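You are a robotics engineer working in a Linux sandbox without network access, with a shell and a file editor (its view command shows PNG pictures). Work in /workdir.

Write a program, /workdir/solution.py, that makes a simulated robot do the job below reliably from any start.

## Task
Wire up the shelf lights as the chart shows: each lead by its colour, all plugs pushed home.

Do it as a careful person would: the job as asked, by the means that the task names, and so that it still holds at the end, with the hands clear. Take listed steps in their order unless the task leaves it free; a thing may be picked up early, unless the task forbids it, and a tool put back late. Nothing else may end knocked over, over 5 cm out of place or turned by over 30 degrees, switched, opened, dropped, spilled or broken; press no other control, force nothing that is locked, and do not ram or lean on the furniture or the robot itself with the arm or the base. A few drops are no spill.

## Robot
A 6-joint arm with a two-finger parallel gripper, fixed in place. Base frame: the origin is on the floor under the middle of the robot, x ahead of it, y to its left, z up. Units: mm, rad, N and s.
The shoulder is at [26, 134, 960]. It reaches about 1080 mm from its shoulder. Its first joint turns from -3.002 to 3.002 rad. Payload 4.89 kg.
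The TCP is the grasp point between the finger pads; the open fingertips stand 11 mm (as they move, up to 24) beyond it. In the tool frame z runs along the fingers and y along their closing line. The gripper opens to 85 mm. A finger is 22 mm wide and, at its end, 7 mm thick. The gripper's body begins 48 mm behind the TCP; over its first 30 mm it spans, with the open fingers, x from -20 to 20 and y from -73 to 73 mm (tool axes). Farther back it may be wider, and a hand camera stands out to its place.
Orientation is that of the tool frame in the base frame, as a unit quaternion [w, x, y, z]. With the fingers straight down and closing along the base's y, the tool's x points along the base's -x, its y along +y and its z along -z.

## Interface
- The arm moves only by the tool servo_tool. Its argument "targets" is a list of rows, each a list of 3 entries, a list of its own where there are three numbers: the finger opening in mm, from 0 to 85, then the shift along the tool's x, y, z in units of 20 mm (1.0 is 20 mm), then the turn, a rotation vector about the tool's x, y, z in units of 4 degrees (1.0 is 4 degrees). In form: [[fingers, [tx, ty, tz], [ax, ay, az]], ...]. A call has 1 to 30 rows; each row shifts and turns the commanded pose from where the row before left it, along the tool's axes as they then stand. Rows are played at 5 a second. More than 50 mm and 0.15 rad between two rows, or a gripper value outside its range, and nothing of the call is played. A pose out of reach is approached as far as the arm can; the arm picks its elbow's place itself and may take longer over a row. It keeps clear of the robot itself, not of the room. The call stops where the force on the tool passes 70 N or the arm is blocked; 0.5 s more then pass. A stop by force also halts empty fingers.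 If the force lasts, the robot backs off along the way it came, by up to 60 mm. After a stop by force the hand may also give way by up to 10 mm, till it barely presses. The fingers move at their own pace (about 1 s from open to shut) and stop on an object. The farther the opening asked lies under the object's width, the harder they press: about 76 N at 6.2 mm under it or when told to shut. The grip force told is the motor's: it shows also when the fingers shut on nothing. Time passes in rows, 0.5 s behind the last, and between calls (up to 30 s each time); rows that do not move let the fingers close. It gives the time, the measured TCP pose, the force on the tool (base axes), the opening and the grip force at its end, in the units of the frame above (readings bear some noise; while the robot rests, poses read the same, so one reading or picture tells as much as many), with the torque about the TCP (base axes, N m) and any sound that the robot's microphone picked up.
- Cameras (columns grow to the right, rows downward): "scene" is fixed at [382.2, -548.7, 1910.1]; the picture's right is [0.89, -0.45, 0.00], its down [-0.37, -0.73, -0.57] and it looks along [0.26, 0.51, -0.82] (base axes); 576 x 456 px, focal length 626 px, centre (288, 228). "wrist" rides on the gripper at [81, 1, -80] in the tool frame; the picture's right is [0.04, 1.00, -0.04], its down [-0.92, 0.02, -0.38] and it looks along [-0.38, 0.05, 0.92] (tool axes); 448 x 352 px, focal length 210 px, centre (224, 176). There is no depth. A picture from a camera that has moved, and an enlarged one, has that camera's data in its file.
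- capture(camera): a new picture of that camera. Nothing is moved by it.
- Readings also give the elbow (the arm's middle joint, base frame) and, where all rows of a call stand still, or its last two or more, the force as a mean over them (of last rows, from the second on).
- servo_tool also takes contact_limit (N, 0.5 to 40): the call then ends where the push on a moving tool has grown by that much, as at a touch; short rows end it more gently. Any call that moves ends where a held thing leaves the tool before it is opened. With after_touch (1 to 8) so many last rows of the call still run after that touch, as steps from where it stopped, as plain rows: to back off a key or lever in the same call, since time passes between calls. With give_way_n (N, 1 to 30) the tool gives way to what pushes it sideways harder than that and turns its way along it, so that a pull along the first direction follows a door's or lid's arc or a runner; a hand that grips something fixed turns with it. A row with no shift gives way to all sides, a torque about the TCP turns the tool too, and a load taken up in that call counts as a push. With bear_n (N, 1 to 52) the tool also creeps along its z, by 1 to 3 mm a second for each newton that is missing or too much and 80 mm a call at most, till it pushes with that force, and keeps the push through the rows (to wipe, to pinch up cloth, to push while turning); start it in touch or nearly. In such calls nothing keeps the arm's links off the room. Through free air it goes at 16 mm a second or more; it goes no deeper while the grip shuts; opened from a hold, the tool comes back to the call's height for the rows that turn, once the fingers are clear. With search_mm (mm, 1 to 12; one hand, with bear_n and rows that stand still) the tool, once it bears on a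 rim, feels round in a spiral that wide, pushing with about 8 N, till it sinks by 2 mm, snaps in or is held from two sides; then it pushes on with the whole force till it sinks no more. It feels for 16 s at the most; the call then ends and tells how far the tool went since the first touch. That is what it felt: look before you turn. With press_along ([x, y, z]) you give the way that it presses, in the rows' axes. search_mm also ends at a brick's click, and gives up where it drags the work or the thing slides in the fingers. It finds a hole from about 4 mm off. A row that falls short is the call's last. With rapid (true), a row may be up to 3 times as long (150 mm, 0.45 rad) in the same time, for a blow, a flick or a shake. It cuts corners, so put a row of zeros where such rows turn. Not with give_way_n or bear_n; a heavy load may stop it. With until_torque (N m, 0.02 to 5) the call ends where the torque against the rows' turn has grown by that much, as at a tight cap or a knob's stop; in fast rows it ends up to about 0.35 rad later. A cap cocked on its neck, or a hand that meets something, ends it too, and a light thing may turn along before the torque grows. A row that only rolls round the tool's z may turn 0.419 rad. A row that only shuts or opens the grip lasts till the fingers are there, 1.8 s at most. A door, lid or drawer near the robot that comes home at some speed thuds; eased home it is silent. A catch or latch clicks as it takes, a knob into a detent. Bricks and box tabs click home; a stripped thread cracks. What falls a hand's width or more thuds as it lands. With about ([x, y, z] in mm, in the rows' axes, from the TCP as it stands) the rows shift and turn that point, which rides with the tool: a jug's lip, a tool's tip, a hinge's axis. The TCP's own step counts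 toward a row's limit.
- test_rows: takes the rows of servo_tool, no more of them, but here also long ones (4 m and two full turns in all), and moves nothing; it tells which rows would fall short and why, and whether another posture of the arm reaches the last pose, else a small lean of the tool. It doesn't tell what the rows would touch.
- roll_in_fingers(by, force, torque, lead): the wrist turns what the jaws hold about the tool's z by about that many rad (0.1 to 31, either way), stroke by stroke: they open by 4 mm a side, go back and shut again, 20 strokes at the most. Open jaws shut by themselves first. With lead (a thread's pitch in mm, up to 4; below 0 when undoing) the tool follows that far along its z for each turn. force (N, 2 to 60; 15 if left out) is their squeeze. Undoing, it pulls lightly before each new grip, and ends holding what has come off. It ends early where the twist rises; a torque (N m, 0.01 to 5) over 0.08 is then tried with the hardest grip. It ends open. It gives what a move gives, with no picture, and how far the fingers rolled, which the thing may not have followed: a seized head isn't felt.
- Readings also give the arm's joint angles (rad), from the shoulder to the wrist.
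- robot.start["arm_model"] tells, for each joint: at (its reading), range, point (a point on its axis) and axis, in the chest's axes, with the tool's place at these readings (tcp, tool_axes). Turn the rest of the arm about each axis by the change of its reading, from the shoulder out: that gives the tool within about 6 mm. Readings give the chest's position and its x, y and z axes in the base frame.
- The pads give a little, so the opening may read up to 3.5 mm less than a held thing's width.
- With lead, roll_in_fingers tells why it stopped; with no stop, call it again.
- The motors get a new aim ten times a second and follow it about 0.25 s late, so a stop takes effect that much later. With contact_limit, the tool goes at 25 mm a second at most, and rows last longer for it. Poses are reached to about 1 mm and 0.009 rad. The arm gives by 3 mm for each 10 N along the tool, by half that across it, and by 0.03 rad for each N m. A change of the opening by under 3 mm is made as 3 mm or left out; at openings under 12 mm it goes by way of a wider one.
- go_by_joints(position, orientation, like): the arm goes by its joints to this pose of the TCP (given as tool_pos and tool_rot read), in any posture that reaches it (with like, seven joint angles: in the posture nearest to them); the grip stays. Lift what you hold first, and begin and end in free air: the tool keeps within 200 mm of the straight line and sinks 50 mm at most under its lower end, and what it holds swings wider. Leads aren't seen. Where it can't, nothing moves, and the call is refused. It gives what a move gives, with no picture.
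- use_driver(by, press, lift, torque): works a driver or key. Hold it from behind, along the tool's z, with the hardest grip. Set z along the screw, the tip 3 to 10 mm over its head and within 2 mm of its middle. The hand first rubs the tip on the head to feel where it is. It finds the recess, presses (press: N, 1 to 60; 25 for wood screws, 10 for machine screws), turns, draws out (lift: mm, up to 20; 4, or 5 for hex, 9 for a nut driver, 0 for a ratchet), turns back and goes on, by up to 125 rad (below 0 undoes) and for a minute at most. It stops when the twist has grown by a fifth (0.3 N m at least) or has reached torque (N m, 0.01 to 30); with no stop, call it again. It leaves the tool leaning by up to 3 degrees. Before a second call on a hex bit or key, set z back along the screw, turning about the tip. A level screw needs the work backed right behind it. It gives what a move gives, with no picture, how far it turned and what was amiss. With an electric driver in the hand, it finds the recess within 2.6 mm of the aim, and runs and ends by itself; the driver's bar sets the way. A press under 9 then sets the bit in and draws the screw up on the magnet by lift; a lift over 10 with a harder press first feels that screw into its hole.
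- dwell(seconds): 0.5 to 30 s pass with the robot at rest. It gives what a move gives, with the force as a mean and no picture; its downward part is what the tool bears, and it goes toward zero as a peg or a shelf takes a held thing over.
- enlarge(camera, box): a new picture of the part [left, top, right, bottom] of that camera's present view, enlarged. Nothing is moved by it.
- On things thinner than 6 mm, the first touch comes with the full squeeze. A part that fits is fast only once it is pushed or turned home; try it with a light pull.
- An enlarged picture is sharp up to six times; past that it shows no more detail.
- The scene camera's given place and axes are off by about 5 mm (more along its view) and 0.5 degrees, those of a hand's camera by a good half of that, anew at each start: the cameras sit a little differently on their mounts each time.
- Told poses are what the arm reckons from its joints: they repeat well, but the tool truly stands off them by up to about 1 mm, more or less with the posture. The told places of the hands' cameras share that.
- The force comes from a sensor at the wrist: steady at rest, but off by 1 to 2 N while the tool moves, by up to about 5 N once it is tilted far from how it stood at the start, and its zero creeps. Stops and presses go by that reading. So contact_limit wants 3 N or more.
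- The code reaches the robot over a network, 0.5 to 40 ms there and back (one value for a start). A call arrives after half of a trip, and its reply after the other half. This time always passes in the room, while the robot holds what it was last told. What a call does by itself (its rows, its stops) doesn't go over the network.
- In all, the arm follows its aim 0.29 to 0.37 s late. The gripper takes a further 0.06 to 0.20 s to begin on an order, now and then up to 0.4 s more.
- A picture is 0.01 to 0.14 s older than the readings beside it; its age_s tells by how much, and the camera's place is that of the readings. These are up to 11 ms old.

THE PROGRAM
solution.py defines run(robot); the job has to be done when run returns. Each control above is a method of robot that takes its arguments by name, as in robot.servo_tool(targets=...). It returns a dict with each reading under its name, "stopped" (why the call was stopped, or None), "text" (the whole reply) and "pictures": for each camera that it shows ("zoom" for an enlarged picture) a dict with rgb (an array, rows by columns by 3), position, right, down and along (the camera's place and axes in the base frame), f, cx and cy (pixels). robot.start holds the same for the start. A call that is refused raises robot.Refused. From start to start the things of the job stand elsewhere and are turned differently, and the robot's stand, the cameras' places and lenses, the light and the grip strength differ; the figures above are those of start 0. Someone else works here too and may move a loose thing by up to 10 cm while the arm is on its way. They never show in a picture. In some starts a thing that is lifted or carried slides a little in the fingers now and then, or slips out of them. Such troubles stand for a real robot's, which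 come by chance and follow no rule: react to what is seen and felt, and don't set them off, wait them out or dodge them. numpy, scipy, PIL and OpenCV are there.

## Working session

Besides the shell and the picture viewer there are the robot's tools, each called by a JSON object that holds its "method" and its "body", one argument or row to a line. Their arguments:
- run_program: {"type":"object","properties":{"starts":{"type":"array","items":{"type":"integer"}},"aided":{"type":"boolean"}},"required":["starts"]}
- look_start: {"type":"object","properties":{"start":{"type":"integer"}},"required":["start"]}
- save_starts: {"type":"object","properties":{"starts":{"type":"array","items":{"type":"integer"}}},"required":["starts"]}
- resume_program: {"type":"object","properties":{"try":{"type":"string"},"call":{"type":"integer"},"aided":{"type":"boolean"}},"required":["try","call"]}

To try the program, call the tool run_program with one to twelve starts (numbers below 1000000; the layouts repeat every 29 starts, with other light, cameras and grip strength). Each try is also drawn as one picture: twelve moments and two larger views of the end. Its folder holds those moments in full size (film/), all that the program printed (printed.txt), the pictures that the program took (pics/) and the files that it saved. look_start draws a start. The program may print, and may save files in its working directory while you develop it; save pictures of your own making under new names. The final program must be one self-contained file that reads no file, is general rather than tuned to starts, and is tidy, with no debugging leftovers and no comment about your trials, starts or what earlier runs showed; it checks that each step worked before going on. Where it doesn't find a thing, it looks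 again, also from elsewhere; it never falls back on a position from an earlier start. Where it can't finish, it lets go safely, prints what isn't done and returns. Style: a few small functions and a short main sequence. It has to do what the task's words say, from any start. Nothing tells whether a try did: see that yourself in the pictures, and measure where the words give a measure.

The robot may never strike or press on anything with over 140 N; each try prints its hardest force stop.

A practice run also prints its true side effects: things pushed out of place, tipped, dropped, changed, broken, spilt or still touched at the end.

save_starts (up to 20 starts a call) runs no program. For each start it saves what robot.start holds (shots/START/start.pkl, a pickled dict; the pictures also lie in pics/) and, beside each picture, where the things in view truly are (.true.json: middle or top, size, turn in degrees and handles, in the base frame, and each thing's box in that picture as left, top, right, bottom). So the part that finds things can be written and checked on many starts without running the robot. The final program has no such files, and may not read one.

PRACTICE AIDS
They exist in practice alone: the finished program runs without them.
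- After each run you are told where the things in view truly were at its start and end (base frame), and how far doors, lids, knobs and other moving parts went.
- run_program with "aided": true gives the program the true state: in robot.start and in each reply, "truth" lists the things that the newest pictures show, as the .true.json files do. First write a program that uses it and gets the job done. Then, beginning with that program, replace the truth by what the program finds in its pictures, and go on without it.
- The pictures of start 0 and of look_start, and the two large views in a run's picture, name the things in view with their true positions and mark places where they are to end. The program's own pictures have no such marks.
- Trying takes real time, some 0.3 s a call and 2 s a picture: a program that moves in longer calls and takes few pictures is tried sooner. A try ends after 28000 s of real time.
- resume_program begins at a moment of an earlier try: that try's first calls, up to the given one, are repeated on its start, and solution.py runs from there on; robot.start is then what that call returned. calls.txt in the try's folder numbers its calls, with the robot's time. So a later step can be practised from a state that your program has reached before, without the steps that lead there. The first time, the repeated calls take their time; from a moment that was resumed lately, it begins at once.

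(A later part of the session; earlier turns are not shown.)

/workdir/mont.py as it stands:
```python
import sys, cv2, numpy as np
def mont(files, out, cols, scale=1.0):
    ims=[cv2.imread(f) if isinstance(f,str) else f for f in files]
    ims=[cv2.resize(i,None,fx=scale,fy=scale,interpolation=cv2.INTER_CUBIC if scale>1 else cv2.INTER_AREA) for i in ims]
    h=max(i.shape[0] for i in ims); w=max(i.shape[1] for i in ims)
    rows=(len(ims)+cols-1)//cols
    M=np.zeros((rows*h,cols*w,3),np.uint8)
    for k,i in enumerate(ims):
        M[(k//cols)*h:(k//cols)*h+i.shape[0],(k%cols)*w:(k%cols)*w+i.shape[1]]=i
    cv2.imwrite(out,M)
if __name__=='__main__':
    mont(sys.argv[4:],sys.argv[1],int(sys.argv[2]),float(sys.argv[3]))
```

View /workdir/v/a.png

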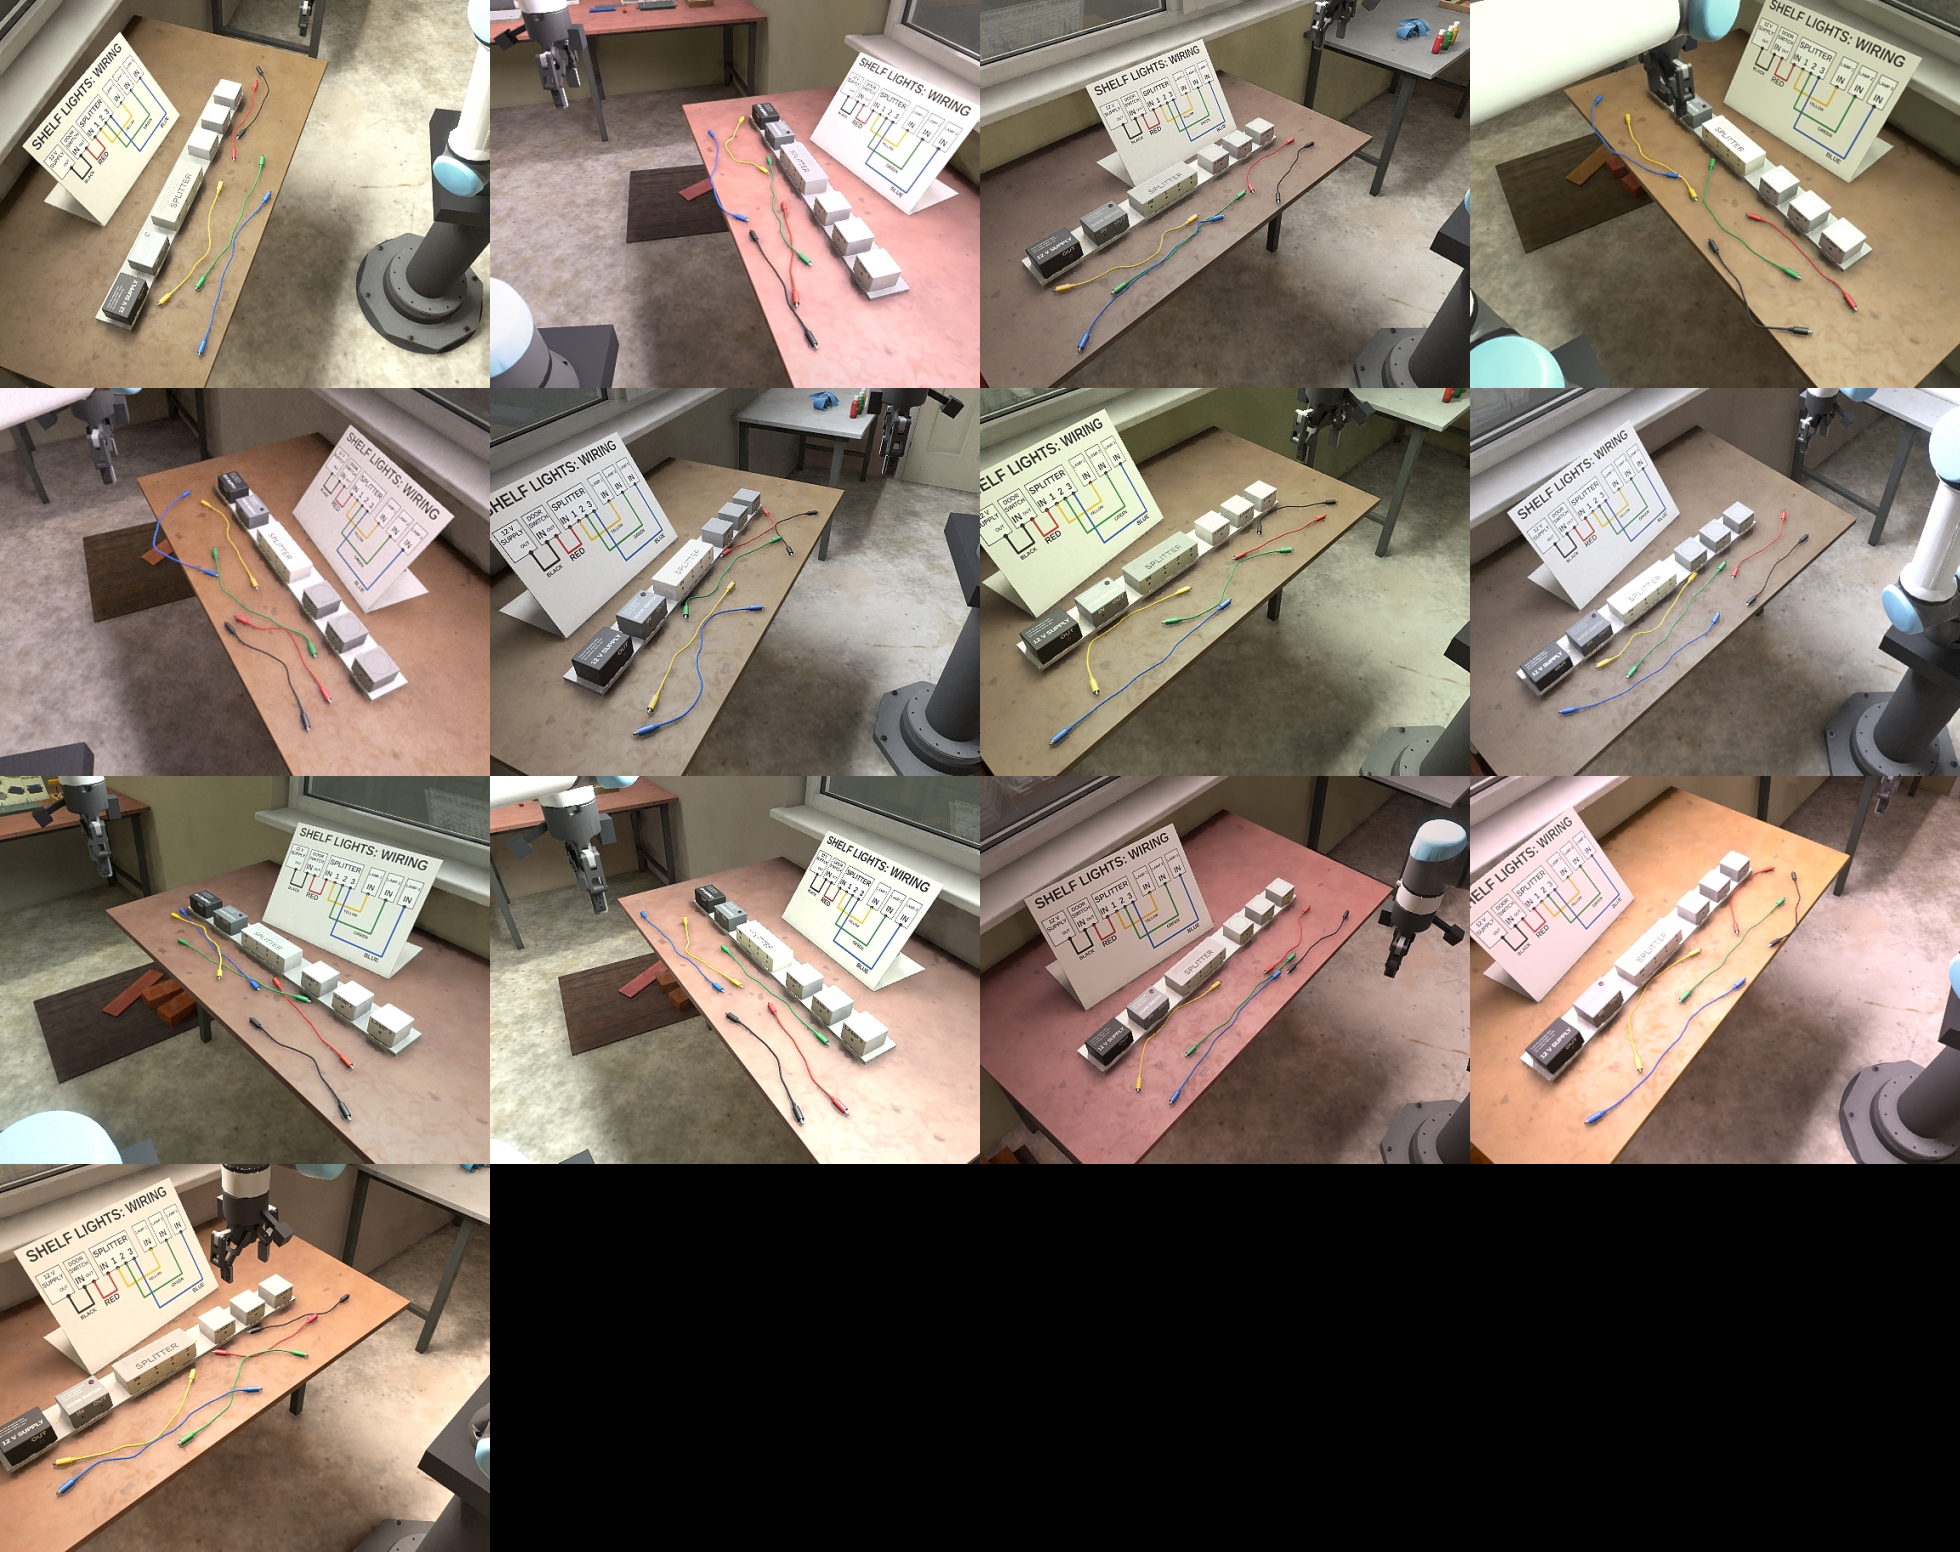

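```bash
cd /workdir; cat > lib0.py <<'E'
import numpy as np, time, pickle, cv2
from scipy.spatial.transform import Rotation as Rot
np.set_printoptions(precision=2,suppress=True,linewidth=200)
def rot_of(r):
    q=r['tool_rot']; return Rot.from_quat([*q[1:],q[0]]).as_matrix()
def frame(yaw,pitch=0.0):
    # -x of the tool along yaw; pitch>0 tips the fingers forward
    return Rot.from_euler('z',yaw).as_matrix()@Rot.from_euler('y',-pitch).as_matrix()@np.diag([-1.,1,-1])
class Arm:
    def __init__(s,robot):
        s.robot=robot; s.r=robot.start; s.grip=85.; s.n=0
    @property
    def p(s): return np.array(s.r['tool_pos'])
    @property
    def R(s): return rot_of(s.r)
    def move(s,p,R=None,grip=None,step=45,**kw):
        if grip is not None: s.grip=grip
        p0,R0=s.p,s.R
        R=R0 if R is None else R
        rv=Rot.from_matrix(R0.T@R).as_rotvec()
        n=int(max(1,np.ceil(np.linalg.norm(p-p0)/step),np.ceil(np.linalg.norm(rv)/0.14)))
        rows=[]
        for i in range(n):
            Ri=R0@Rot.from_rotvec(rv*i/n).as_matrix()
            rows.append([s.grip,list(Ri.T@(p-p0)/n/20),list(np.degrees(rv)/n/4)])
        for i in range(0,n,30):
            s.r=s.robot.servo_tool(targets=rows[i:i+30],**kw)
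        print('move',np.array(p),s.p,np.degrees(Rot.from_matrix(s.R.T@R).as_rotvec()),s.r['stopped'],s.r['wrist_force'],s.r['time'])
        return s.r
    def save(s,name,r):
        d={k:v for k,v in r.items() if k!='pictures'}
        d['pictures']={k:dict(v) for k,v in r['pictures'].items()}
        pickle.dump(d,open(name+'.pkl','wb'))
E
cat lib0.py > solution.py; cat >> solution.py <<'E'
def run(robot):
    a=Arm(robot)
    print(robot.start.get('truth'))
    t=time.time()
    r=a.move(np.array([760,250,1050.]),frame(-0.1,-0.3))
    print(time.time()-t, r.keys(), r['text'], type(r['pictures']), r['pictures'].keys())
    t=time.time()
    r=robot.capture(camera='wrist'); a.save('c0',r); print(time.time()-t,r['text'],r.get('truth'))
    for i,y in enumerate([480,280,0]):
        a.move(np.array([780+0.1*y,y,830.]),frame(-0.1,0.45))
        r=robot.capture(camera='wrist'); a.save(f'c{i+1}',r); print([ (x['name'],x['centre']) for x in r.get('truth')])
        t=time.time()
        r=robot.enlarge(camera='wrist',box=[112,60,336,236]); a.save(f'z{i+1}',r); print(time.time()-t,r['text'],{k:(v if k!='rgb' else v.shape) for k,v in r['pictures']['zoom'].items()})
    r=robot.enlarge(camera='wrist',box=[184,120,264,200]);print(r['text'],{k:(v if k!='rgb' else v.shape) for k,v in r['pictures']['zoom'].items()})
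    r=robot.enlarge(camera='wrist',box=[0,0,448,352]);print(r['text'],{k:(v if k!='rgb' else v.shape) for k,v in r['pictures']['zoom'].items()})
    r=robot.enlarge(camera='wrist',box=[0,100,448,200]);print(r['text'],{k:(v if k!='rgb' else v.shape) for k,v in r['pictures']['zoom'].items()})
    r=robot.enlarge(camera='scene',box=[0,0,576,456]);print(r['text'],{k:(v if k!='rgb' else v.shape) for k,v in r['pictures']['zoom'].items()})
E
```

```text
(no output)
```

{"method": "run_program", "body": {
  "starts": [0],
  "aided": true
}}

```text
start 0: the program ran to its end; ended at 10 s after 15 calls; force stops 0; side effects: none; picture: runs/003_start0/film.png
truly, at the start (base frame, mm): black lead middle [644.0, -44.0, 747.0]; black plug middle [663.0, 95.0, 750.0], turned 166.0 degrees; black plug middle [614.0, -181.0, 750.0], turned -11.0 degrees; red lead middle [735.0, -2.0, 749.0]; red plug middle [794.0, 123.0, 751.0], turned -108.0 degrees; red plug middle [733.0, -137.0, 750.0], turned -167.0 degrees; yellow lead middle [781.0, 397.0, 747.0]; yellow plug middle [773.0, 572.0, 750.0], turned -163.0 degrees; yellow plug middle [759.0, 218.0, 750.0], turned 133.0 degrees; green lead middle [707.0, 178.0, 747.0]; green plug middle [711.0, 366.0, 750.0], turned 163.0 degrees; green plug middle [783.0, 0.0, 750.0], turned 28.0 degrees; blue lead middle [694.0, 491.0, 747.0]; blue plug middle [659.0, 708.0, 750.0], turned 7.0 degrees; blue plug middle [677.0, 290.0, 751.0], turned 135.0 degrees
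truly, at the end (base frame, mm): black lead middle [644.0, -44.0, 747.0]; black plug middle [614.0, -181.0, 750.0], turned -11.0 degrees; red lead middle [735.0, -2.0, 749.0]; red plug middle [794.0, 123.0, 751.0], turned -108.0 degrees; red plug middle [733.0, -137.0, 750.0], turned -167.0 degrees; yellow lead middle [781.0, 397.0, 747.0]; yellow plug middle [773.0, 572.0, 750.0], turned -163.0 degrees; green lead middle [707.0, 178.0, 747.0]; green plug middle [711.0, 366.0, 750.0], turned 163.0 degrees; green plug middle [783.0, 0.0, 750.0], turned 28.0 degrees; blue lead middle [694.0, 491.0, 747.0]; blue plug middle [659.0, 708.0, 750.0], turned 7.0 degrees; blue plug middle [677.0, 290.0, 751.0], turned 135.0 degrees; wiring chart middle [1062.0, 144.0, 878.0], turned -85.0 degrees
'blue plug', [677.0, 290.0, 751.0]), ('wiring chart', [1062.0, 144.0, 878.0])]
0.20151758193969727 2.00 times; it has an f, cx and cy of its own {'position': array([700.1, 292.1, 864.4]), 'right': array([0.04, 1.  , 0.02]), 'down': array([ 0.66, -0.04,  0.75]), 'along': array([ 0.75, -0.02, -0.66]), 'f': 419.1, 'cx': 224.0, 'cy': 232.0, 'age_s': 0.031, 'rgb': (352, 448, 3)}
move [780.   0. 830.] [779.3   0.6 830.1] [ 0.3   0.13 -0.34] None [-1.0, -0.9, 0.3] 9.8
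[('black lead', [644.0, -44.0, 747.0]), ('black plug', [663.0, 95.0, 750.0]), ('black plug', [614.0, -181.0, 750.0]), ('red lead', [735.0, -2.0, 749.0]), ('red plug', [794.0, 123.0, 751.0]), ('red plug', [733.0, -137.0, 750.0]), ('yellow lead', [781.0, 397.0, 747.0]), ('yellow plug', [773.0, 572.0, 750.0]), ('yellow plug', [759.0, 218.0, 750.0]), ('green lead', [707.0, 178.0, 747.0]), ('green plug', [711.0, 366.0, 750.0]), ('green plug', [783.0, 0.0, 750.0]), ('blue lead', [694.0, 491.0, 747.0]), ('blue plug', [659.0, 708.0, 750.0]), ('blue plug', [677.0, 290.0, 751.0]), ('wiring chart', [1062.0, 144.0, 878.0])]
0.241896390914917 2.00 times; it has an f, cx and cy of its own {'position': array([672.2,  13. , 865.7]), 'right': array([0.05, 1.  , 0.02]), 'down': array([ 0.66, -0.05,  0.75]), 'along': array([ 0.75, -0.03, -0.66]), 'f': 419.1, 'cx': 224.0, 'cy': 232.0, 'age_s': 0.045, 'rgb': (352, 448, 3)}
4.40 times; it has an f, cx and cy of its own {'position': array([672.2,  13. , 865.7]), 'right': array([0.05, 1.  , 0.02]), 'down': array([ 0.66, -0.05,  0.75]), 'along': array([ 0.75, -0.03, -0.66]), 'f': 921.9, 'cx': 224.0, 'cy': 246.4, 'age_s': 0.022, 'rgb': (352, 448, 3)}
1.00 times; it has an f, cx and cy of its own {'position': array([672.2,  13.1, 865.7]), 'right': array([0.05, 1.  , 0.02]), 'down': array([ 0.66, -0.05,  0.75]), 'along': array([ 0.75, -0.03, -0.66]), 'f': 209.5, 'cx': 224.0, 'cy': 176.0, 'age_s': 0.032, 'rgb': (352, 448, 3)}
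1.00 times; it has an f, cx and cy of its own {'position': array([672.2,  13.1, 865.7]), 'right': array([0.05, 1.  , 0.02]), 'down': array([ 0.66, -0.05,  0.75]), 'along': array([ 0.75, -0.03, -0.66]), 'f': 209.5, 'cx': 224.0, 'cy': 176.0, 'age_s': 0.018, 'rgb': (352, 448, 3)}
1.00 times; it has an f, cx and cy of its own {'position': array([ 382.2, -548.7, 1910.1]), 'right': array([ 0.89, -0.45,  0.  ]), 'down': array([-0.37, -0.73, -0.57]), 'along': array([ 0.26,  0.51, -0.82]), 'f': 626.4, 'cx': 288.0, 'cy': 228.0, 'age_s': 0.036, 'rgb': (456, 576, 3)}
```

```bash
cd /workdir/runs/003_start0; ls . pics film; cut -c1-700 printed.txt | head -40; cat calls.txt | cut -c1-200
```

```text
.:
c0.pkl
c1.pkl
c2.pkl
c3.pkl
calls.txt
film
film.png
pics
printed.txt
solution.py
z1.pkl
z2.pkl
z3.pkl

film:
00_0s.png
01_0s.png
02_0s.png
03_5s.png
04_5s.png
05_5s.png
06_5s.png
07_5s.png
08_5s.png
09_10s.png
10_10s.png
11_10s.png

pics:
000_scene.json
000_scene.png
000_wrist.json
000_wrist.png
002_wrist.json
002_wrist.png
005_wrist.json
005_wrist.png
006_zoom.json
006_zoom.png
008_wrist.json
008_wrist.png
009_zoom.json
009_zoom.png
011_wrist.json
011_wrist.png
012_zoom.json
012_zoom.png
013_zoom.json
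013_zoom.png
014_zoom.json
014_zoom.png
015_zoom.json
015_zoom.png
016_zoom.json
016_zoom.png
[{'name': 'black lead', 'centre': [644.0, -44.0, 747.0], 'corners': [[660.0, 75.0, 750.0], [619.0, -161.0, 750.0], [619.0, -161.0, 750.0], [660.0, 75.0, 750.0]], 'top_z': 750.0}, {'name': 'black plug', 'centre': [663.0, 95.0, 750.0], 'size': [12.0, 12.0, 46.0], 'yaw': 166.0, 'tilt': 90, 'foot_top_z': [744.0, 757.0]}, {'name': 'black plug', 'centre': [614.0, -181.0, 750.0], 'size': [12.0, 12.0, 46.0], 'yaw': -11.0, 'tilt': 90, 'foot_top_z': [744.0, 757.0]}, {'name': 'red lead', 'centre': [735.0, -2.0, 749.0], 'corners': [[781.0, 106.0, 751.0], [727.0, -117.0, 750.0], [727.0, -117.0, 750.0], [781.0, 106.0, 751.0]], 'top_z': 751.0}, {'name': 'red plug', 'centre': [794.0, 123.0, 751.0], 'size': 
move [ 760.  250. 1050.] [ 759.5  249.6 1049.8] [ 0.11  0.15 -0.28] None [0.2, 0.1, 0.0] 1.9
0.8898072242736816 dict_keys(['stopped', 'text', 'time', 'tool_pos', 'tool_rot', 'wrist_force', 'moment', 'grip_width', 'gripper_force', 'joint angles', 'elbow', "joints allow a turn about the tool's z of", 'chest position', 'chest axes', 'truth', 'pictures']) time: 1.9
tool_pos: [759.5, 249.6, 1049.8]
tool_rot: [-0.148, 0.052, 0.988, 0.008]
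wrist_force: [0.2, 0.1, 0.0]
moment: [-0.02, 0.0, 0.04]
grip_width: 85.3
gripper_force: 0.1
joint angles: [0.138, 0.829, 0.0, 0.579, 1.121, 1.499, 0.232]
elbow: [369.8, 50.0, 1246.9]
joints allow a turn about the tool's z of: [2.793, -3.142]
chest position: [0.0, -0.1, 959.9]
chest axes: [[1.0, -0.0001, -0.0001], [0.0001, 1.0, 0.0], [0.0001, 0.0, 1.0]] <class 'dict'> dict_keys([])
0.3354465961456299 taken [{'name': 'black lead', 'centre': [644.0, -44.0, 747.0], 'corners': [[660.0, 75.0, 750.0], [619.0, -161.0, 750.0], [619.0, -161.0, 750.0], [660.0, 75.0, 750.0]], 'top_z': 750.0}, {'name': 'black plug', 'centre': [663.0, 95.0, 750.0], 'size': [12.0, 12.0, 46.0], 'yaw': 166.0, 'tilt': 90, 'foot_top_z': [744.0, 757.0]}, {'name': 'black plug', 'centre': [614.0, -181.0, 750.0], 'size': [12.0, 12.0, 46.0], 'yaw': -11.0, 'tilt': 90, 'foot_top_z': [744.0, 757.0]}, {'name': 'red lead', 'centre': [735.0, -2.0, 749.0], 'corners': [[781.0, 106.0, 751.0], [727.0, -117.0, 750.0], [727.0, -117.0, 750.0], [781.0, 106.0, 751.0]], 'top_z': 751.0}, {'name': 'red plug', 'centre': [794.0
move [828. 480. 830.] [827.4 480.1 830.6] [-0.15 -0.31  0.36] None [-0.5, -1.2, 0.6] 5.1
[('black lead', [644.0, -44.0, 747.0]), ('black plug', [663.0, 95.0, 750.0]), ('black plug', [614.0, -181.0, 750.0]), ('red lead', [735.0, -2.0, 749.0]), ('red plug', [794.0, 123.0, 751.0]), ('red plug', [733.0, -137.0, 750.0]), ('yellow lead', [781.0, 397.0, 747.0]), ('yellow plug', [773.0, 572.0, 750.0]), ('yellow plug', [759.0, 218.0, 750.0]), ('green lead', [707.0, 178.0, 747.0]), ('green plug', [711.0, 366.0, 750.0]), ('green plug', [783.0, 0.0, 750.0]), ('blue lead', [694.0, 491.0, 747.0]), ('blue plug', [659.0, 708.0, 750.0]), ('blue plug', [677.0, 290.0, 751.0]), ('wiring chart', [1062.0, 144.0, 878.0])]
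0.23626995086669922 2.00 times; it has an f, cx and cy of its own {'position': array([720.4, 492. , 866.7]), 'right': array([0.05, 1.  , 0.01]), 'down': array([ 0.67, -0.04,  0.74]), 'along': array([ 0.74, -0.03, -0.67]), 'f': 419.1, 'cx': 224.0, 'cy': 232.0, 'age_s': 0.015, 'rgb': (352, 448, 3)}
move [808. 280. 830.] [807.1 280.4 828.4] [ 0.28 -0.11  0.14] None [-0.9, -1.4, 0.4] 7.7
[('black lead', [644.0, -44.0, 747.0]), ('black plug', [663.0, 95.0, 750.0]), ('black plug', [614.0, -181.0, 750.0]), ('red lead', [735.0, -2.0, 749.0]), ('red plug', [794.0, 123.0, 751.0]), ('red plug', [733.0, -137.0, 750.0]), ('yellow lead', [781.0, 397.0, 747.0]), ('yellow plug', [773.0, 572.0, 750.0]), ('yellow plug', [759.0, 218.0, 750.0]), ('green lead', [707.0, 178.0, 747.0]), ('green plug', [711.0, 366.0, 750.0]), ('green plug', [783.0, 0.0, 750.0]), ('blue lead', [694.0, 491.0, 747.0]), ('blue plug', [659.0, 708.0, 750.0]), ('blue plug', [677.0, 290.0, 751.0]), ('wiring chart', [1062.0, 144.0, 878.0])]
0.20151758193969727 2.00 times; it has an f, cx and cy of its own {'position': array([700.1, 292.1, 864.4]), 'right': array([0.04, 1.  , 0.02]), 'down': array([ 0.66, -0.04,  0.75]), 'along': array([ 0.75, -0.02, -0.66]), 'f': 419.1, 'cx': 224.0, 'cy': 232.0, 'age_s': 0.031, 'rgb': (352, 448, 3)}
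move [780.   0. 830.] [779.3   0.6 830.1] [ 0.3   0.13 -0.34] None [-1.0, -0.9, 0.3] 9.8
[('black lead', [644.0, -44.0, 747.0]), ('black plug', [663.0, 95.0, 750.0]), ('black plug', [614.0, -181.0, 750.0]), ('red lead', [735.0, -2.0, 749.0]), ('red plug', [794.0, 123.0, 751.0]), ('red plug', [733.0, -137.0, 750.0]), ('yellow lead', [781.0, 397.0, 747.0]), ('yellow plug', [773.0, 572.0, 750.0]), ('yellow plug', [759.0, 218.0, 750.0]), ('green lead', [707.0, 178.0, 747.0]), ('green plug', [711.0, 366.0, 750.0]), ('green plug', [783.0, 0.0, 750.0]), ('blue lead', [694.0, 491.0, 747.0]), ('blue plug', [659.0, 708.0, 750.0]), ('blue plug', [677.0, 290.0, 751.0]), ('wiring chart', [1062.0, 144.0, 878.0])]
0.241896390914917 2.00 times; it has an f, cx and cy of its own {'position': array([672.2,  13. , 865.7]), 'right': array([0.05, 1.  , 0.02]), 'down': array([ 0.66, -0.05,  0.75]), 'along': array([ 0.75, -0.03, -0.66]), 'f': 419.1, 'cx': 224.0, 'cy': 232.0, 'age_s': 0.045, 'rgb': (352, 448, 3)}
4.40 times; it has an f, cx and cy of its own {'position': array([672.2,  13. , 865.7]), 'right': array([0.05, 1.  , 0.02]), 'down': array([ 0.66, -0.05,  0.75]), 'along': array([ 0.75, -0.03, -0.66]), 'f': 921.9, 'cx': 224.0, 'cy': 246.4, 'age_s': 0.022, 'rgb': (352, 448, 3)}
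1.00 times; it has an f, cx and cy of its own {'position': array([672.2,  13.1, 865.7]), 'right': array([0.05, 1.  , 0.02]), 'down': array([ 0.66, -0.05,  0.75]), 'along': array([ 0.75, -0.03, -0.66]), 'f': 209.5, 'cx': 224.0, 'cy': 176.0, 'age_s': 0.032, 'rgb': (352, 448, 3)}
1.00 times; it has an f, cx and cy of its own {'position': array([672.2,  13.1, 865.7]), 'right': array([0.05, 1.  , 0.02]), 'down': array([ 0.66, -0.05,  0.75]), 'along': array([ 0.75, -0.03, -0.66]), 'f': 209.5, 'cx': 224.0, 'cy': 176.0, 'age_s': 0.018, 'rgb': (352, 448, 3)}
1.00 times; it has an f, cx and cy of its own {'position': array([ 382.2, -548.7, 1910.1]), 'right': array([ 0.89, -0.45,  0.  ]), 'down': array([-0.37, -0.73, -0.57]), 'along': array([ 0.26,  0.51, -0.82]), 'f': 626.4, 'cx': 288.0, 'cy': 228.0, 'age_s': 0.036, 'rgb': (456, 576, 3)}
1 1.9 s servo_tool
2 1.9 s capture
3 5.1 s servo_tool
4 5.1 s capture
5 5.1 s enlarge
6 7.7 s servo_tool
7 7.7 s capture
8 7.7 s enlarge
9 9.8 s servo_tool
10 9.8 s capture
11 9.8 s enlarge
12 9.8 s enlarge
13 9.8 s enlarge
14 9.9 s enlarge
15 9.9 s enlarge
```

```bash
cd /workdir; python3 mont.py v/a.png 3 1.4 runs/003_start0/pics/0{02,05,06,08,09,11,12,13}_*.png
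```

```text
(no output)
```

View /workdir/v/a.png

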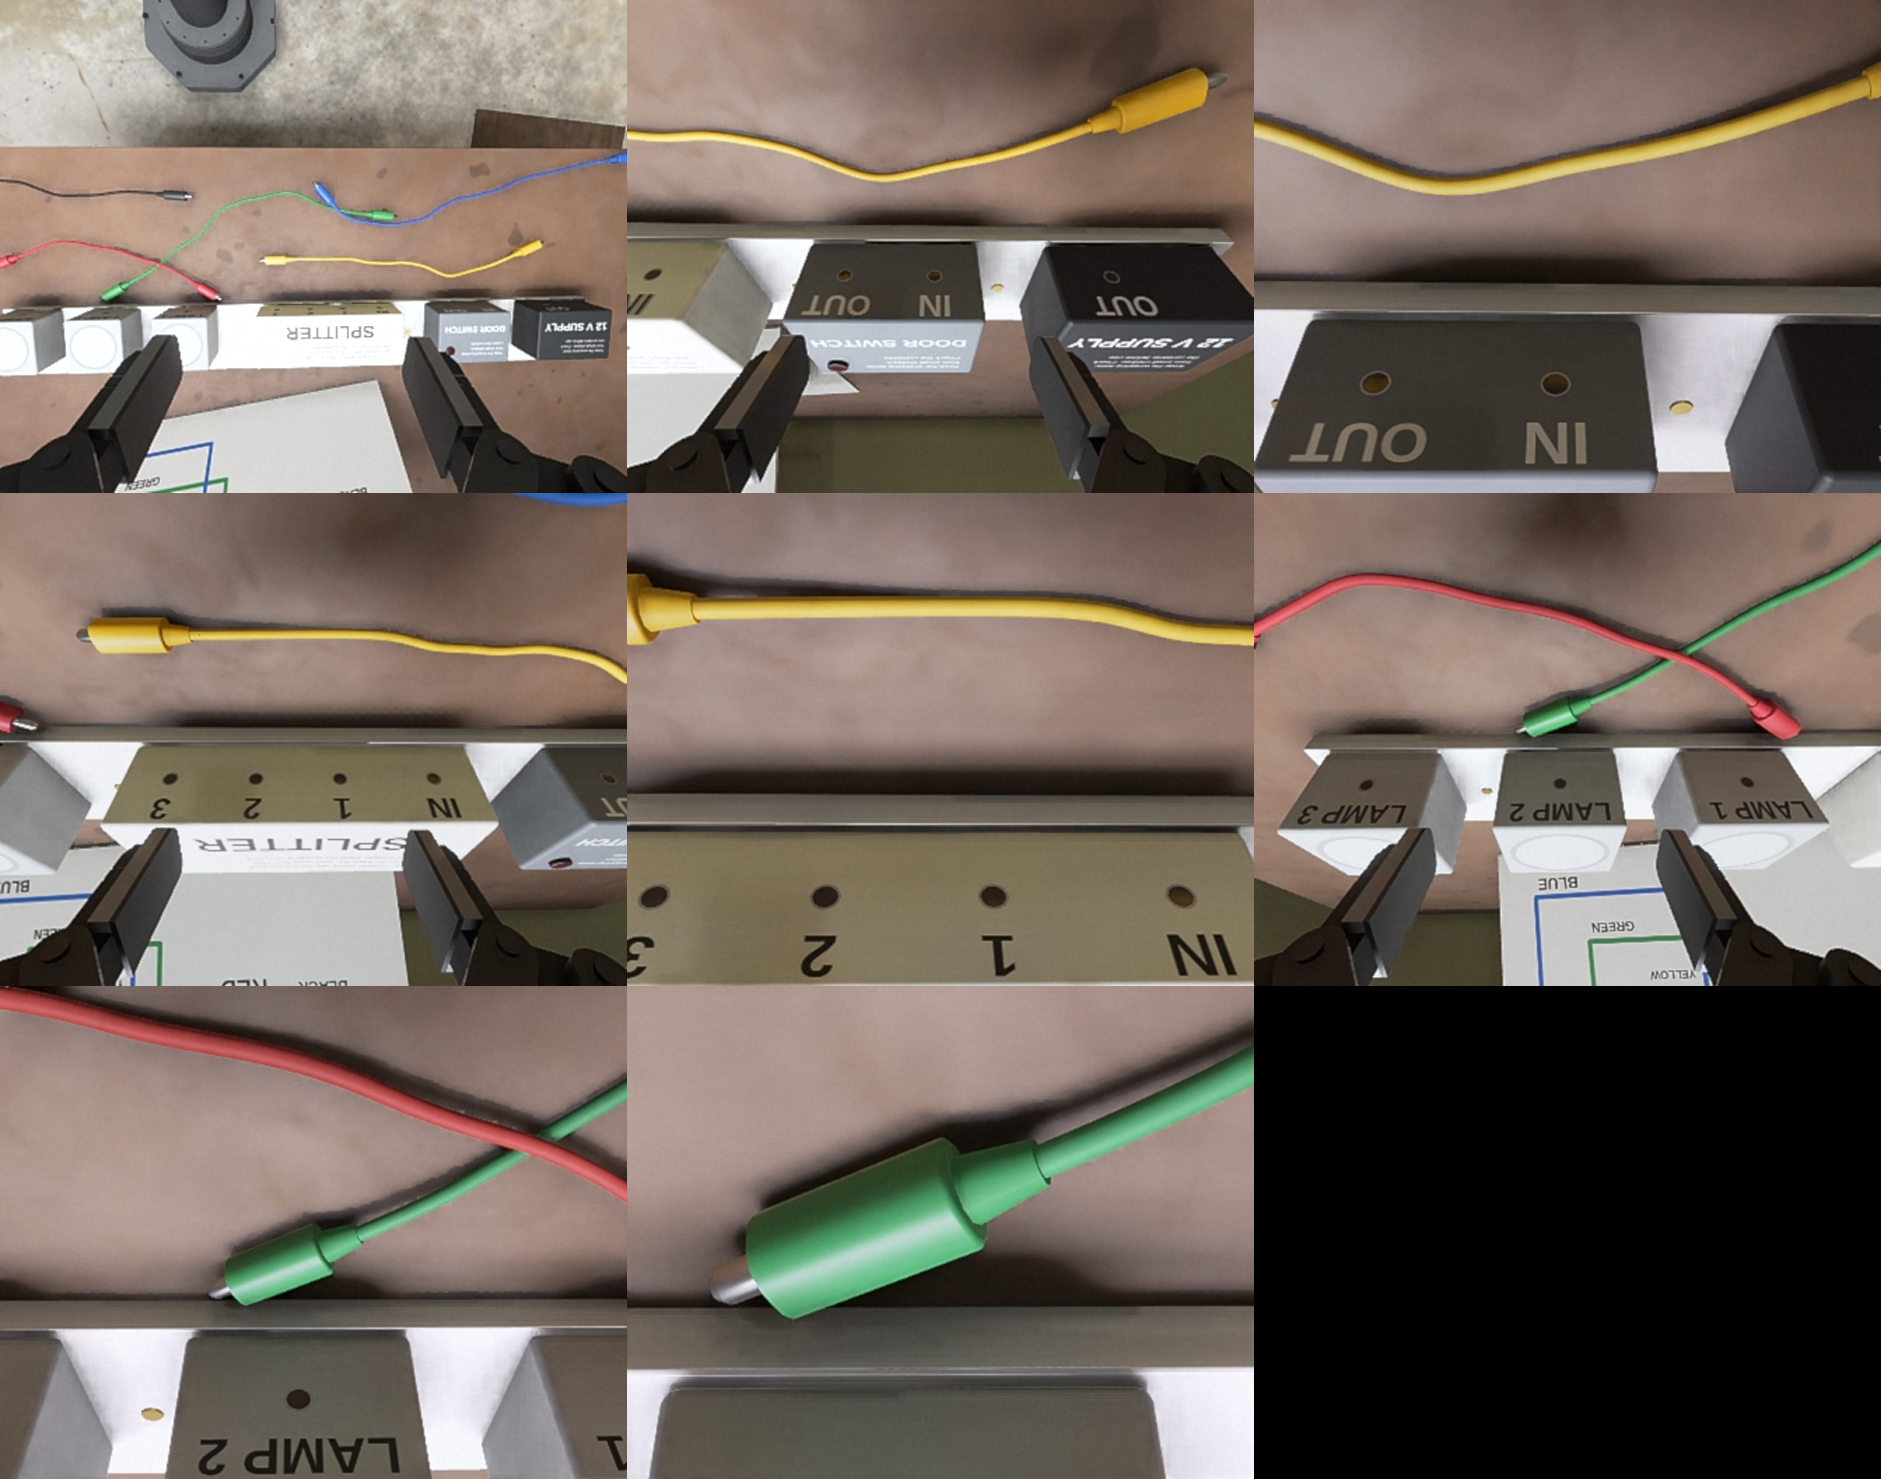

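```bash
cd /workdir; cat > t1.py <<'E'
import pickle,numpy as np
np.set_printoptions(precision=1,suppress=True)
L=lambda n:list(pickle.load(open(f'runs/003_start0/{n}.pkl','rb'))['pictures'].values())[0]
def ray(p,u,v):
    d=p['along']+p['right']*(u-p['cx'])/p['f']+p['down']*(v-p['cy'])/p['f'];return p['position'],d/np.linalg.norm(d)
def tri(rs):
    A=sum(np.eye(3)-np.outer(d,d) for o,d in rs);b=sum((np.eye(3)-np.outer(d,d))@o for o,d in rs);return np.linalg.solve(A,b)
def M(x,y): return (x%627)/1.4,(y%493)/1.4
def onz(p,uv,z):
    o,d=ray(p,*uv);return o+d*(z-o[2])/d[2]
c1,c2,c3=L('c1'),L('c2'),L('c3')
a=tri([ray(c1,*M(653,274)),ray(c2,*M(433,778))]);b=tri([ray(c1,*M(845,275)),ray(c2,*M(608,777))]);print(a,b)
z=a[2]
for c,pts in((c1,[(1111,276),(934,275),(845,275),(653,274)]),(c2,[(433,778),(339,778),(255,778),(170,778)]),(c3,[(1747,781),(1560,783),(1366,785)])):
    for p in pts: print(onz(c,M(*p),z))
print('top corner',tri([ray(c1,*M(783,319)),ray(c2,*M(571,822))]))
print('rail foot',onz(c2,M(300,728),744), 'rail top',[onz(c2,M(300,742),h) for h in (752,754,756)])
print('table edge',onz(L('c0'),M(300,148),744))
E
python3 t1.py; python3 -c "import torch" ; python3 -c "import sklearn"; python3 -c "import mujoco";python3 -c "import matplotlib"; which gcc g++; free -g
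```

```text
[828.2 348.9 780.5] [834.2 440.8 780.5]
[843.3 572.6 780.5]
[837.3 484.3 780.5]
[834.7 440.6 780.5]
[828.5 348.6 780.5]
[827.8 348.8 780.5]
[824.4 300.8 780.5]
[821.5 258.6 780.5]
[818.5 216.7 780.5]
[808.9 103.3 780.5]
[802.6   3.9 780.5]
[796.2 -96.6 780.5]
top corner [840.8 414.  800.5]
rail foot [824.7 280.5 744. ] rail top [array([828.1, 280.3, 752. ]), array([825.8, 280.5, 754. ]), array([823.5, 280.7, 756. ])]
table edge [612.2 264.1 744. ]
               total        used        free      shared  buff/cache   available
Mem:               3           0           3           0           0           3
Swap:              0           0           0Traceback (most recent call last):
  File "<string>", line 1, in <module>
    import torch
ModuleNotFoundError: No module named 'torch'
Traceback (most recent call last):
  File "<string>", line 1, in <module>
    import sklearn
ModuleNotFoundError: No module named 'sklearn'
Traceback (most recent call last):
  File "<string>", line 1, in <module>
    import matplotlib
ModuleNotFoundError: No module named 'matplotlib'
which: no gcc in (/usr/local/sbin:/usr/local/bin:/usr/sbin:/usr/bin:/sbin:/bin)
which: no g++ in (/usr/local/sbin:/usr/local/bin:/usr/sbin:/usr/bin:/sbin:/bin)
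```

View /workdir/runs/003_start0/film.png

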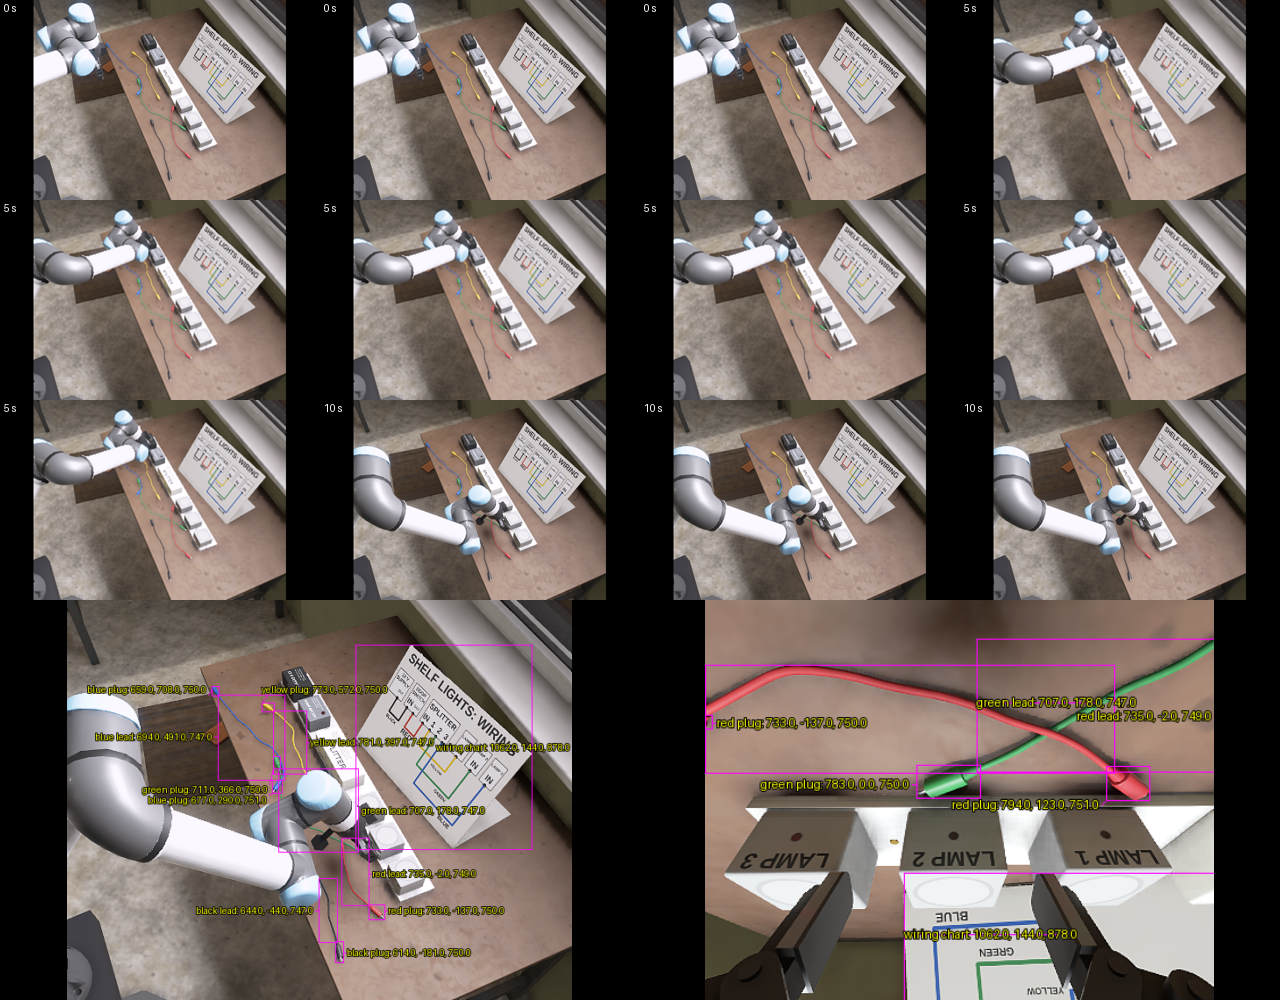

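```bash
cd /workdir; cat >> lib0.py <<'E'
def proj(p,X):
    d=np.asarray(X)-p['position'];z=d@p['along']
    return np.stack([p['cx']+p['f']*(d@p['right'])/z,p['cy']+p['f']*(d@p['down'])/z],-1)
def zoom(robot,pic,X,k=6):
    u,v=proj(pic,X);w,h=224/k,176/k
    if not(5<u<443 and 5<v<347): return None
    u=np.clip(u,w,448-w);v=np.clip(v,h,352-h)
    return dict(robot.enlarge(camera='wrist',box=[int(u-w),int(v-h),int(u+w),int(v+h)])['pictures']['zoom'])
E
cat lib0.py > solution.py; cat >> solution.py <<'E'
def run(robot):
    a=Arm(robot)
    S=np.array([[843.3,572.6,780.5],[837.3,484.3,780.5],[834.7,440.6,780.5],[827.8,348.8,780.5],[824.4,300.8,780.5],[821.5,258.6,780.5],[818.5,216.7,780.5],[808.9,103.3,780.5],[802.6,3.9,780.5],[796.2,-96.6,780.5]])+[5,0,-4]
    out=[]
    a.move(np.array([740,280,900.]),frame(0,0.3))
    for p,yaw,pit in [([780,280,850],0,0),([780,280,810],0,0.5),([720,280,800],0,0.5),([780,380,810],0,0.5),([780,180,810],0,0.5),([810,280,880],0,0.5),([770,230,830],0.8,0.3),([770,330,830],-0.9,0.3),([740,200,820],1.4,0.1),([740,360,820],-1.5,0.1),([790,280,795],0,0.1),([790,500,820],0,0.5),([740,0,820],0,0.5),([740,0,860],0,0.)]:
        a.move(np.array(p,float),frame(yaw,pit))
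        robot.dwell(seconds=0.5)
        r=robot.capture(camera='wrist');pic=dict(r['pictures']['wrist'])
        out.append(dict(p=a.p,R=a.R,pic=pic,z=[zoom(robot,pic,s) for s in S]))
    print(r.keys())
    pickle.dump(out,open('views.pkl','wb'))
    print(robot.test_rows(targets=[[85,[-20,0,0],[0,0,0]],[85,[0,0,0],[0,0,60]]]))
    print(robot.test_rows(targets=[[85,[-1,0,0],[0,0,0]]]))
    for g in (85,40,25,12,0):
        a.move(np.array([680,0,785.]),frame(0,0),grip=g)
        robot.dwell(seconds=1)
        a.move(np.array([680,0,750.]),frame(0,0),contact_limit=4,step=2)
        print(g,a.r['grip_width'],robot.dwell(seconds=1)['text'])
    a.move(np.array([680,0,800.]),frame(0,0))
    sc=robot.start['pictures']['scene']
    for yaw in (0,1.0,2,-1):
        a.move(np.array([680,0,800.]),frame(yaw,0),grip=12)
        u,v=proj(sc,a.p+[0,0,60])
        robot.enlarge(camera='scene',box=[int(u-80),int(v-60),int(u+80),int(v+60)])
    a.move(np.array([760,280,800.]),frame(-0.07,0),grip=0)
    a.move(np.array([830,275,800.]),frame(-0.07,0),contact_limit=4,step=2.5)
    print(robot.dwell(seconds=1)['text'])
    robot.capture(camera='wrist')
    a.move(np.array([760,280,800.]))
E
```

```text
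(no output)
```

{"method": "run_program", "body": {
  "starts": [0],
  "aided": true
}}

```text
start 0: the program ran to its end; ended at 113 s after 156 calls; force stops 0; side effects: none; picture: runs/004_start0/film.png
truly, at the start (base frame, mm): black lead middle [644.0, -44.0, 747.0]; black plug middle [663.0, 95.0, 750.0], turned 166.0 degrees; black plug middle [614.0, -181.0, 750.0], turned -11.0 degrees; red lead middle [735.0, -2.0, 749.0]; red plug middle [794.0, 123.0, 751.0], turned -108.0 degrees; red plug middle [733.0, -137.0, 750.0], turned -167.0 degrees; yellow lead middle [781.0, 397.0, 747.0]; yellow plug middle [773.0, 572.0, 750.0], turned -163.0 degrees; yellow plug middle [759.0, 218.0, 750.0], turned 133.0 degrees; green lead middle [707.0, 178.0, 747.0]; green plug middle [711.0, 366.0, 750.0], turned 163.0 degrees; green plug middle [783.0, 0.0, 750.0], turned 28.0 degrees; blue lead middle [694.0, 491.0, 747.0]; blue plug middle [659.0, 708.0, 750.0], turned 7.0 degrees; blue plug middle [677.0, 290.0, 751.0], turned 135.0 degrees
truly, at the end (base frame, mm): black lead middle [644.0, -44.0, 747.0]; black plug middle [663.0, 95.0, 750.0], turned 166.0 degrees; black plug middle [614.0, -181.0, 750.0], turned -11.0 degrees; red lead middle [735.0, -2.0, 749.0]; red plug middle [794.0, 123.0, 751.0], turned -108.0 degrees; red plug middle [733.0, -137.0, 750.0], turned -167.0 degrees; yellow lead middle [781.0, 397.0, 747.0]; yellow plug middle [759.0, 218.0, 750.0], turned 133.0 degrees; green lead middle [707.0, 178.0, 747.0]; green plug middle [711.0, 366.0, 750.0], turned 163.0 degrees; green plug middle [783.0, 0.0, 750.0], turned 28.0 degrees; blue lead middle [694.0, 491.0, 747.0]; blue plug middle [659.0,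 708.0, 750.0], turned 7.0 degrees; blue plug middle [677.0, 290.0, 751.0], turned 135.0 degrees; wiring chart middle [1062.0, 144.0, 878.0], turned -85.0 degrees
mmanded pose now lies on the row's line, as far along as the tool got [0.5, -0.8, 0.5] 81.2
12 12.0 time: 82.7
tool_pos: [680.1, 0.2, 768.5]
tool_rot: [-0.001, -0.003, 1.0, 0.001]
wrist_force: [0.1, -0.5, 0.2]
mean force: [0.34, -0.66, 0.59]
moment: [0.07, 0.02, 0.02]
grip_width: 12.0
gripper_force: 0.0
joint angles: [-0.218, 0.621, 0.0, 1.801, 2.421, 1.569, -0.225]
elbow: [303.1, -47.0, 1305.1]
chest position: [-0.1, -0.1, 959.9]
chest axes: [[1.0, 0.0, 0.0], [0.0, 1.0, 0.0], [0.0, 0.0, 1.0]]
move [680.   0. 785.] [680.4  -0.  784.6] [ 0.11 -0.11 -0.23] None [0.3, -0.8, -0.7] 84.3
move [680.   0. 750.] [680.   -0.8 768.1] [-0.11  0.34 -0.23] stopped in row 11: the force on the tool changed by as much as was asked; the commanded pose now lies on the row's line, as far along as the tool got [0.0, -0.6, 1.3] 88.5
0 0.0 time: 90.0
tool_pos: [680.0, -0.8, 768.2]
tool_rot: [0.003, 0.002, 1.0, -0.001]
wrist_force: [-0.1, -0.6, 0.5]
mean force: [-0.08, -0.75, 0.71]
moment: [0.08, -0.02, 0.01]
grip_width: 0.0
gripper_force: 58.9
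joint angles: [-0.218, 0.621, 0.0, 1.808, 2.435, 1.571, -0.216]
elbow: [303.0, -47.0, 1306.1]
chest position: [-0.1, -0.1, 959.9]
chest axes: [[1.0, 0.0, 0.0], [0.0, 1.0, 0.0], [0.0, 0.0, 1.0]]
move [680.   0. 800.] [679.7   0.6 800. ] [ 0.23  0.   -0.23] None [-0.6, -0.5, -0.6] 90.9
move [680.   0. 800.] [680.9   0.1 799.9] [-0.34 -0.23  0.34] None [-0.4, -0.3, -0.7] 92.4
move [680.   0. 800.] [679.6  -0.  799.7] [ 0.05 -0.1   0.09] None [0.2, -0.2, -0.3] 94.7
move [680.   0. 800.] [679.1  -0.8 799.8] [-0.13  0.22 -0.19] None [0.0, -1.1, 0.2] 97.0
move [680.   0. 800.] [680.6   0.6 800.1] [0.11 0.2  0.07] None [0.0, -0.7, -0.5] 102.1
move [760. 280. 800.] [759.7 278.6 799.6] [ 0.01  0.23 -0.12] None [0.3, -0.2, -0.4] 105.1
move [830. 275. 800.] [813.8 275.5 800.3] [ 0.22 -0.35 -0.12] stopped in row 25: the force on the tool changed by as much as was asked; the commanded pose now lies on the row's line, as far along as the tool got [-0.9, -0.5, -0.6] 110.6
time: 112.1
tool_pos: [813.8, 275.5, 800.3]
tool_rot: [-0.003, 0.036, 0.999, 0.002]
wrist_force: [-0.4, -1.0, -0.7]
mean force: [-0.7, -0.75, -0.65]
moment: [0.13, -0.06, 0.0]
grip_width: 0.0
gripper_force: 60.9
joint angles: [0.182, 0.927, 0.0, 1.098, 2.021, 1.566, 0.253]
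elbow: [392.9, 68.0, 1215.0]
chest position: [-0.1, -0.1, 959.9]
chest axes: [[1.0, 0.0, 0.0], [0.0, 1.0, 0.0], [0.0, 0.0, 1.0]]
move [760. 280. 800.] [759.9 279.9 799.7] [0.   0.11 0.  ] None [-0.4, -0.1, -0.1] 113.2
```

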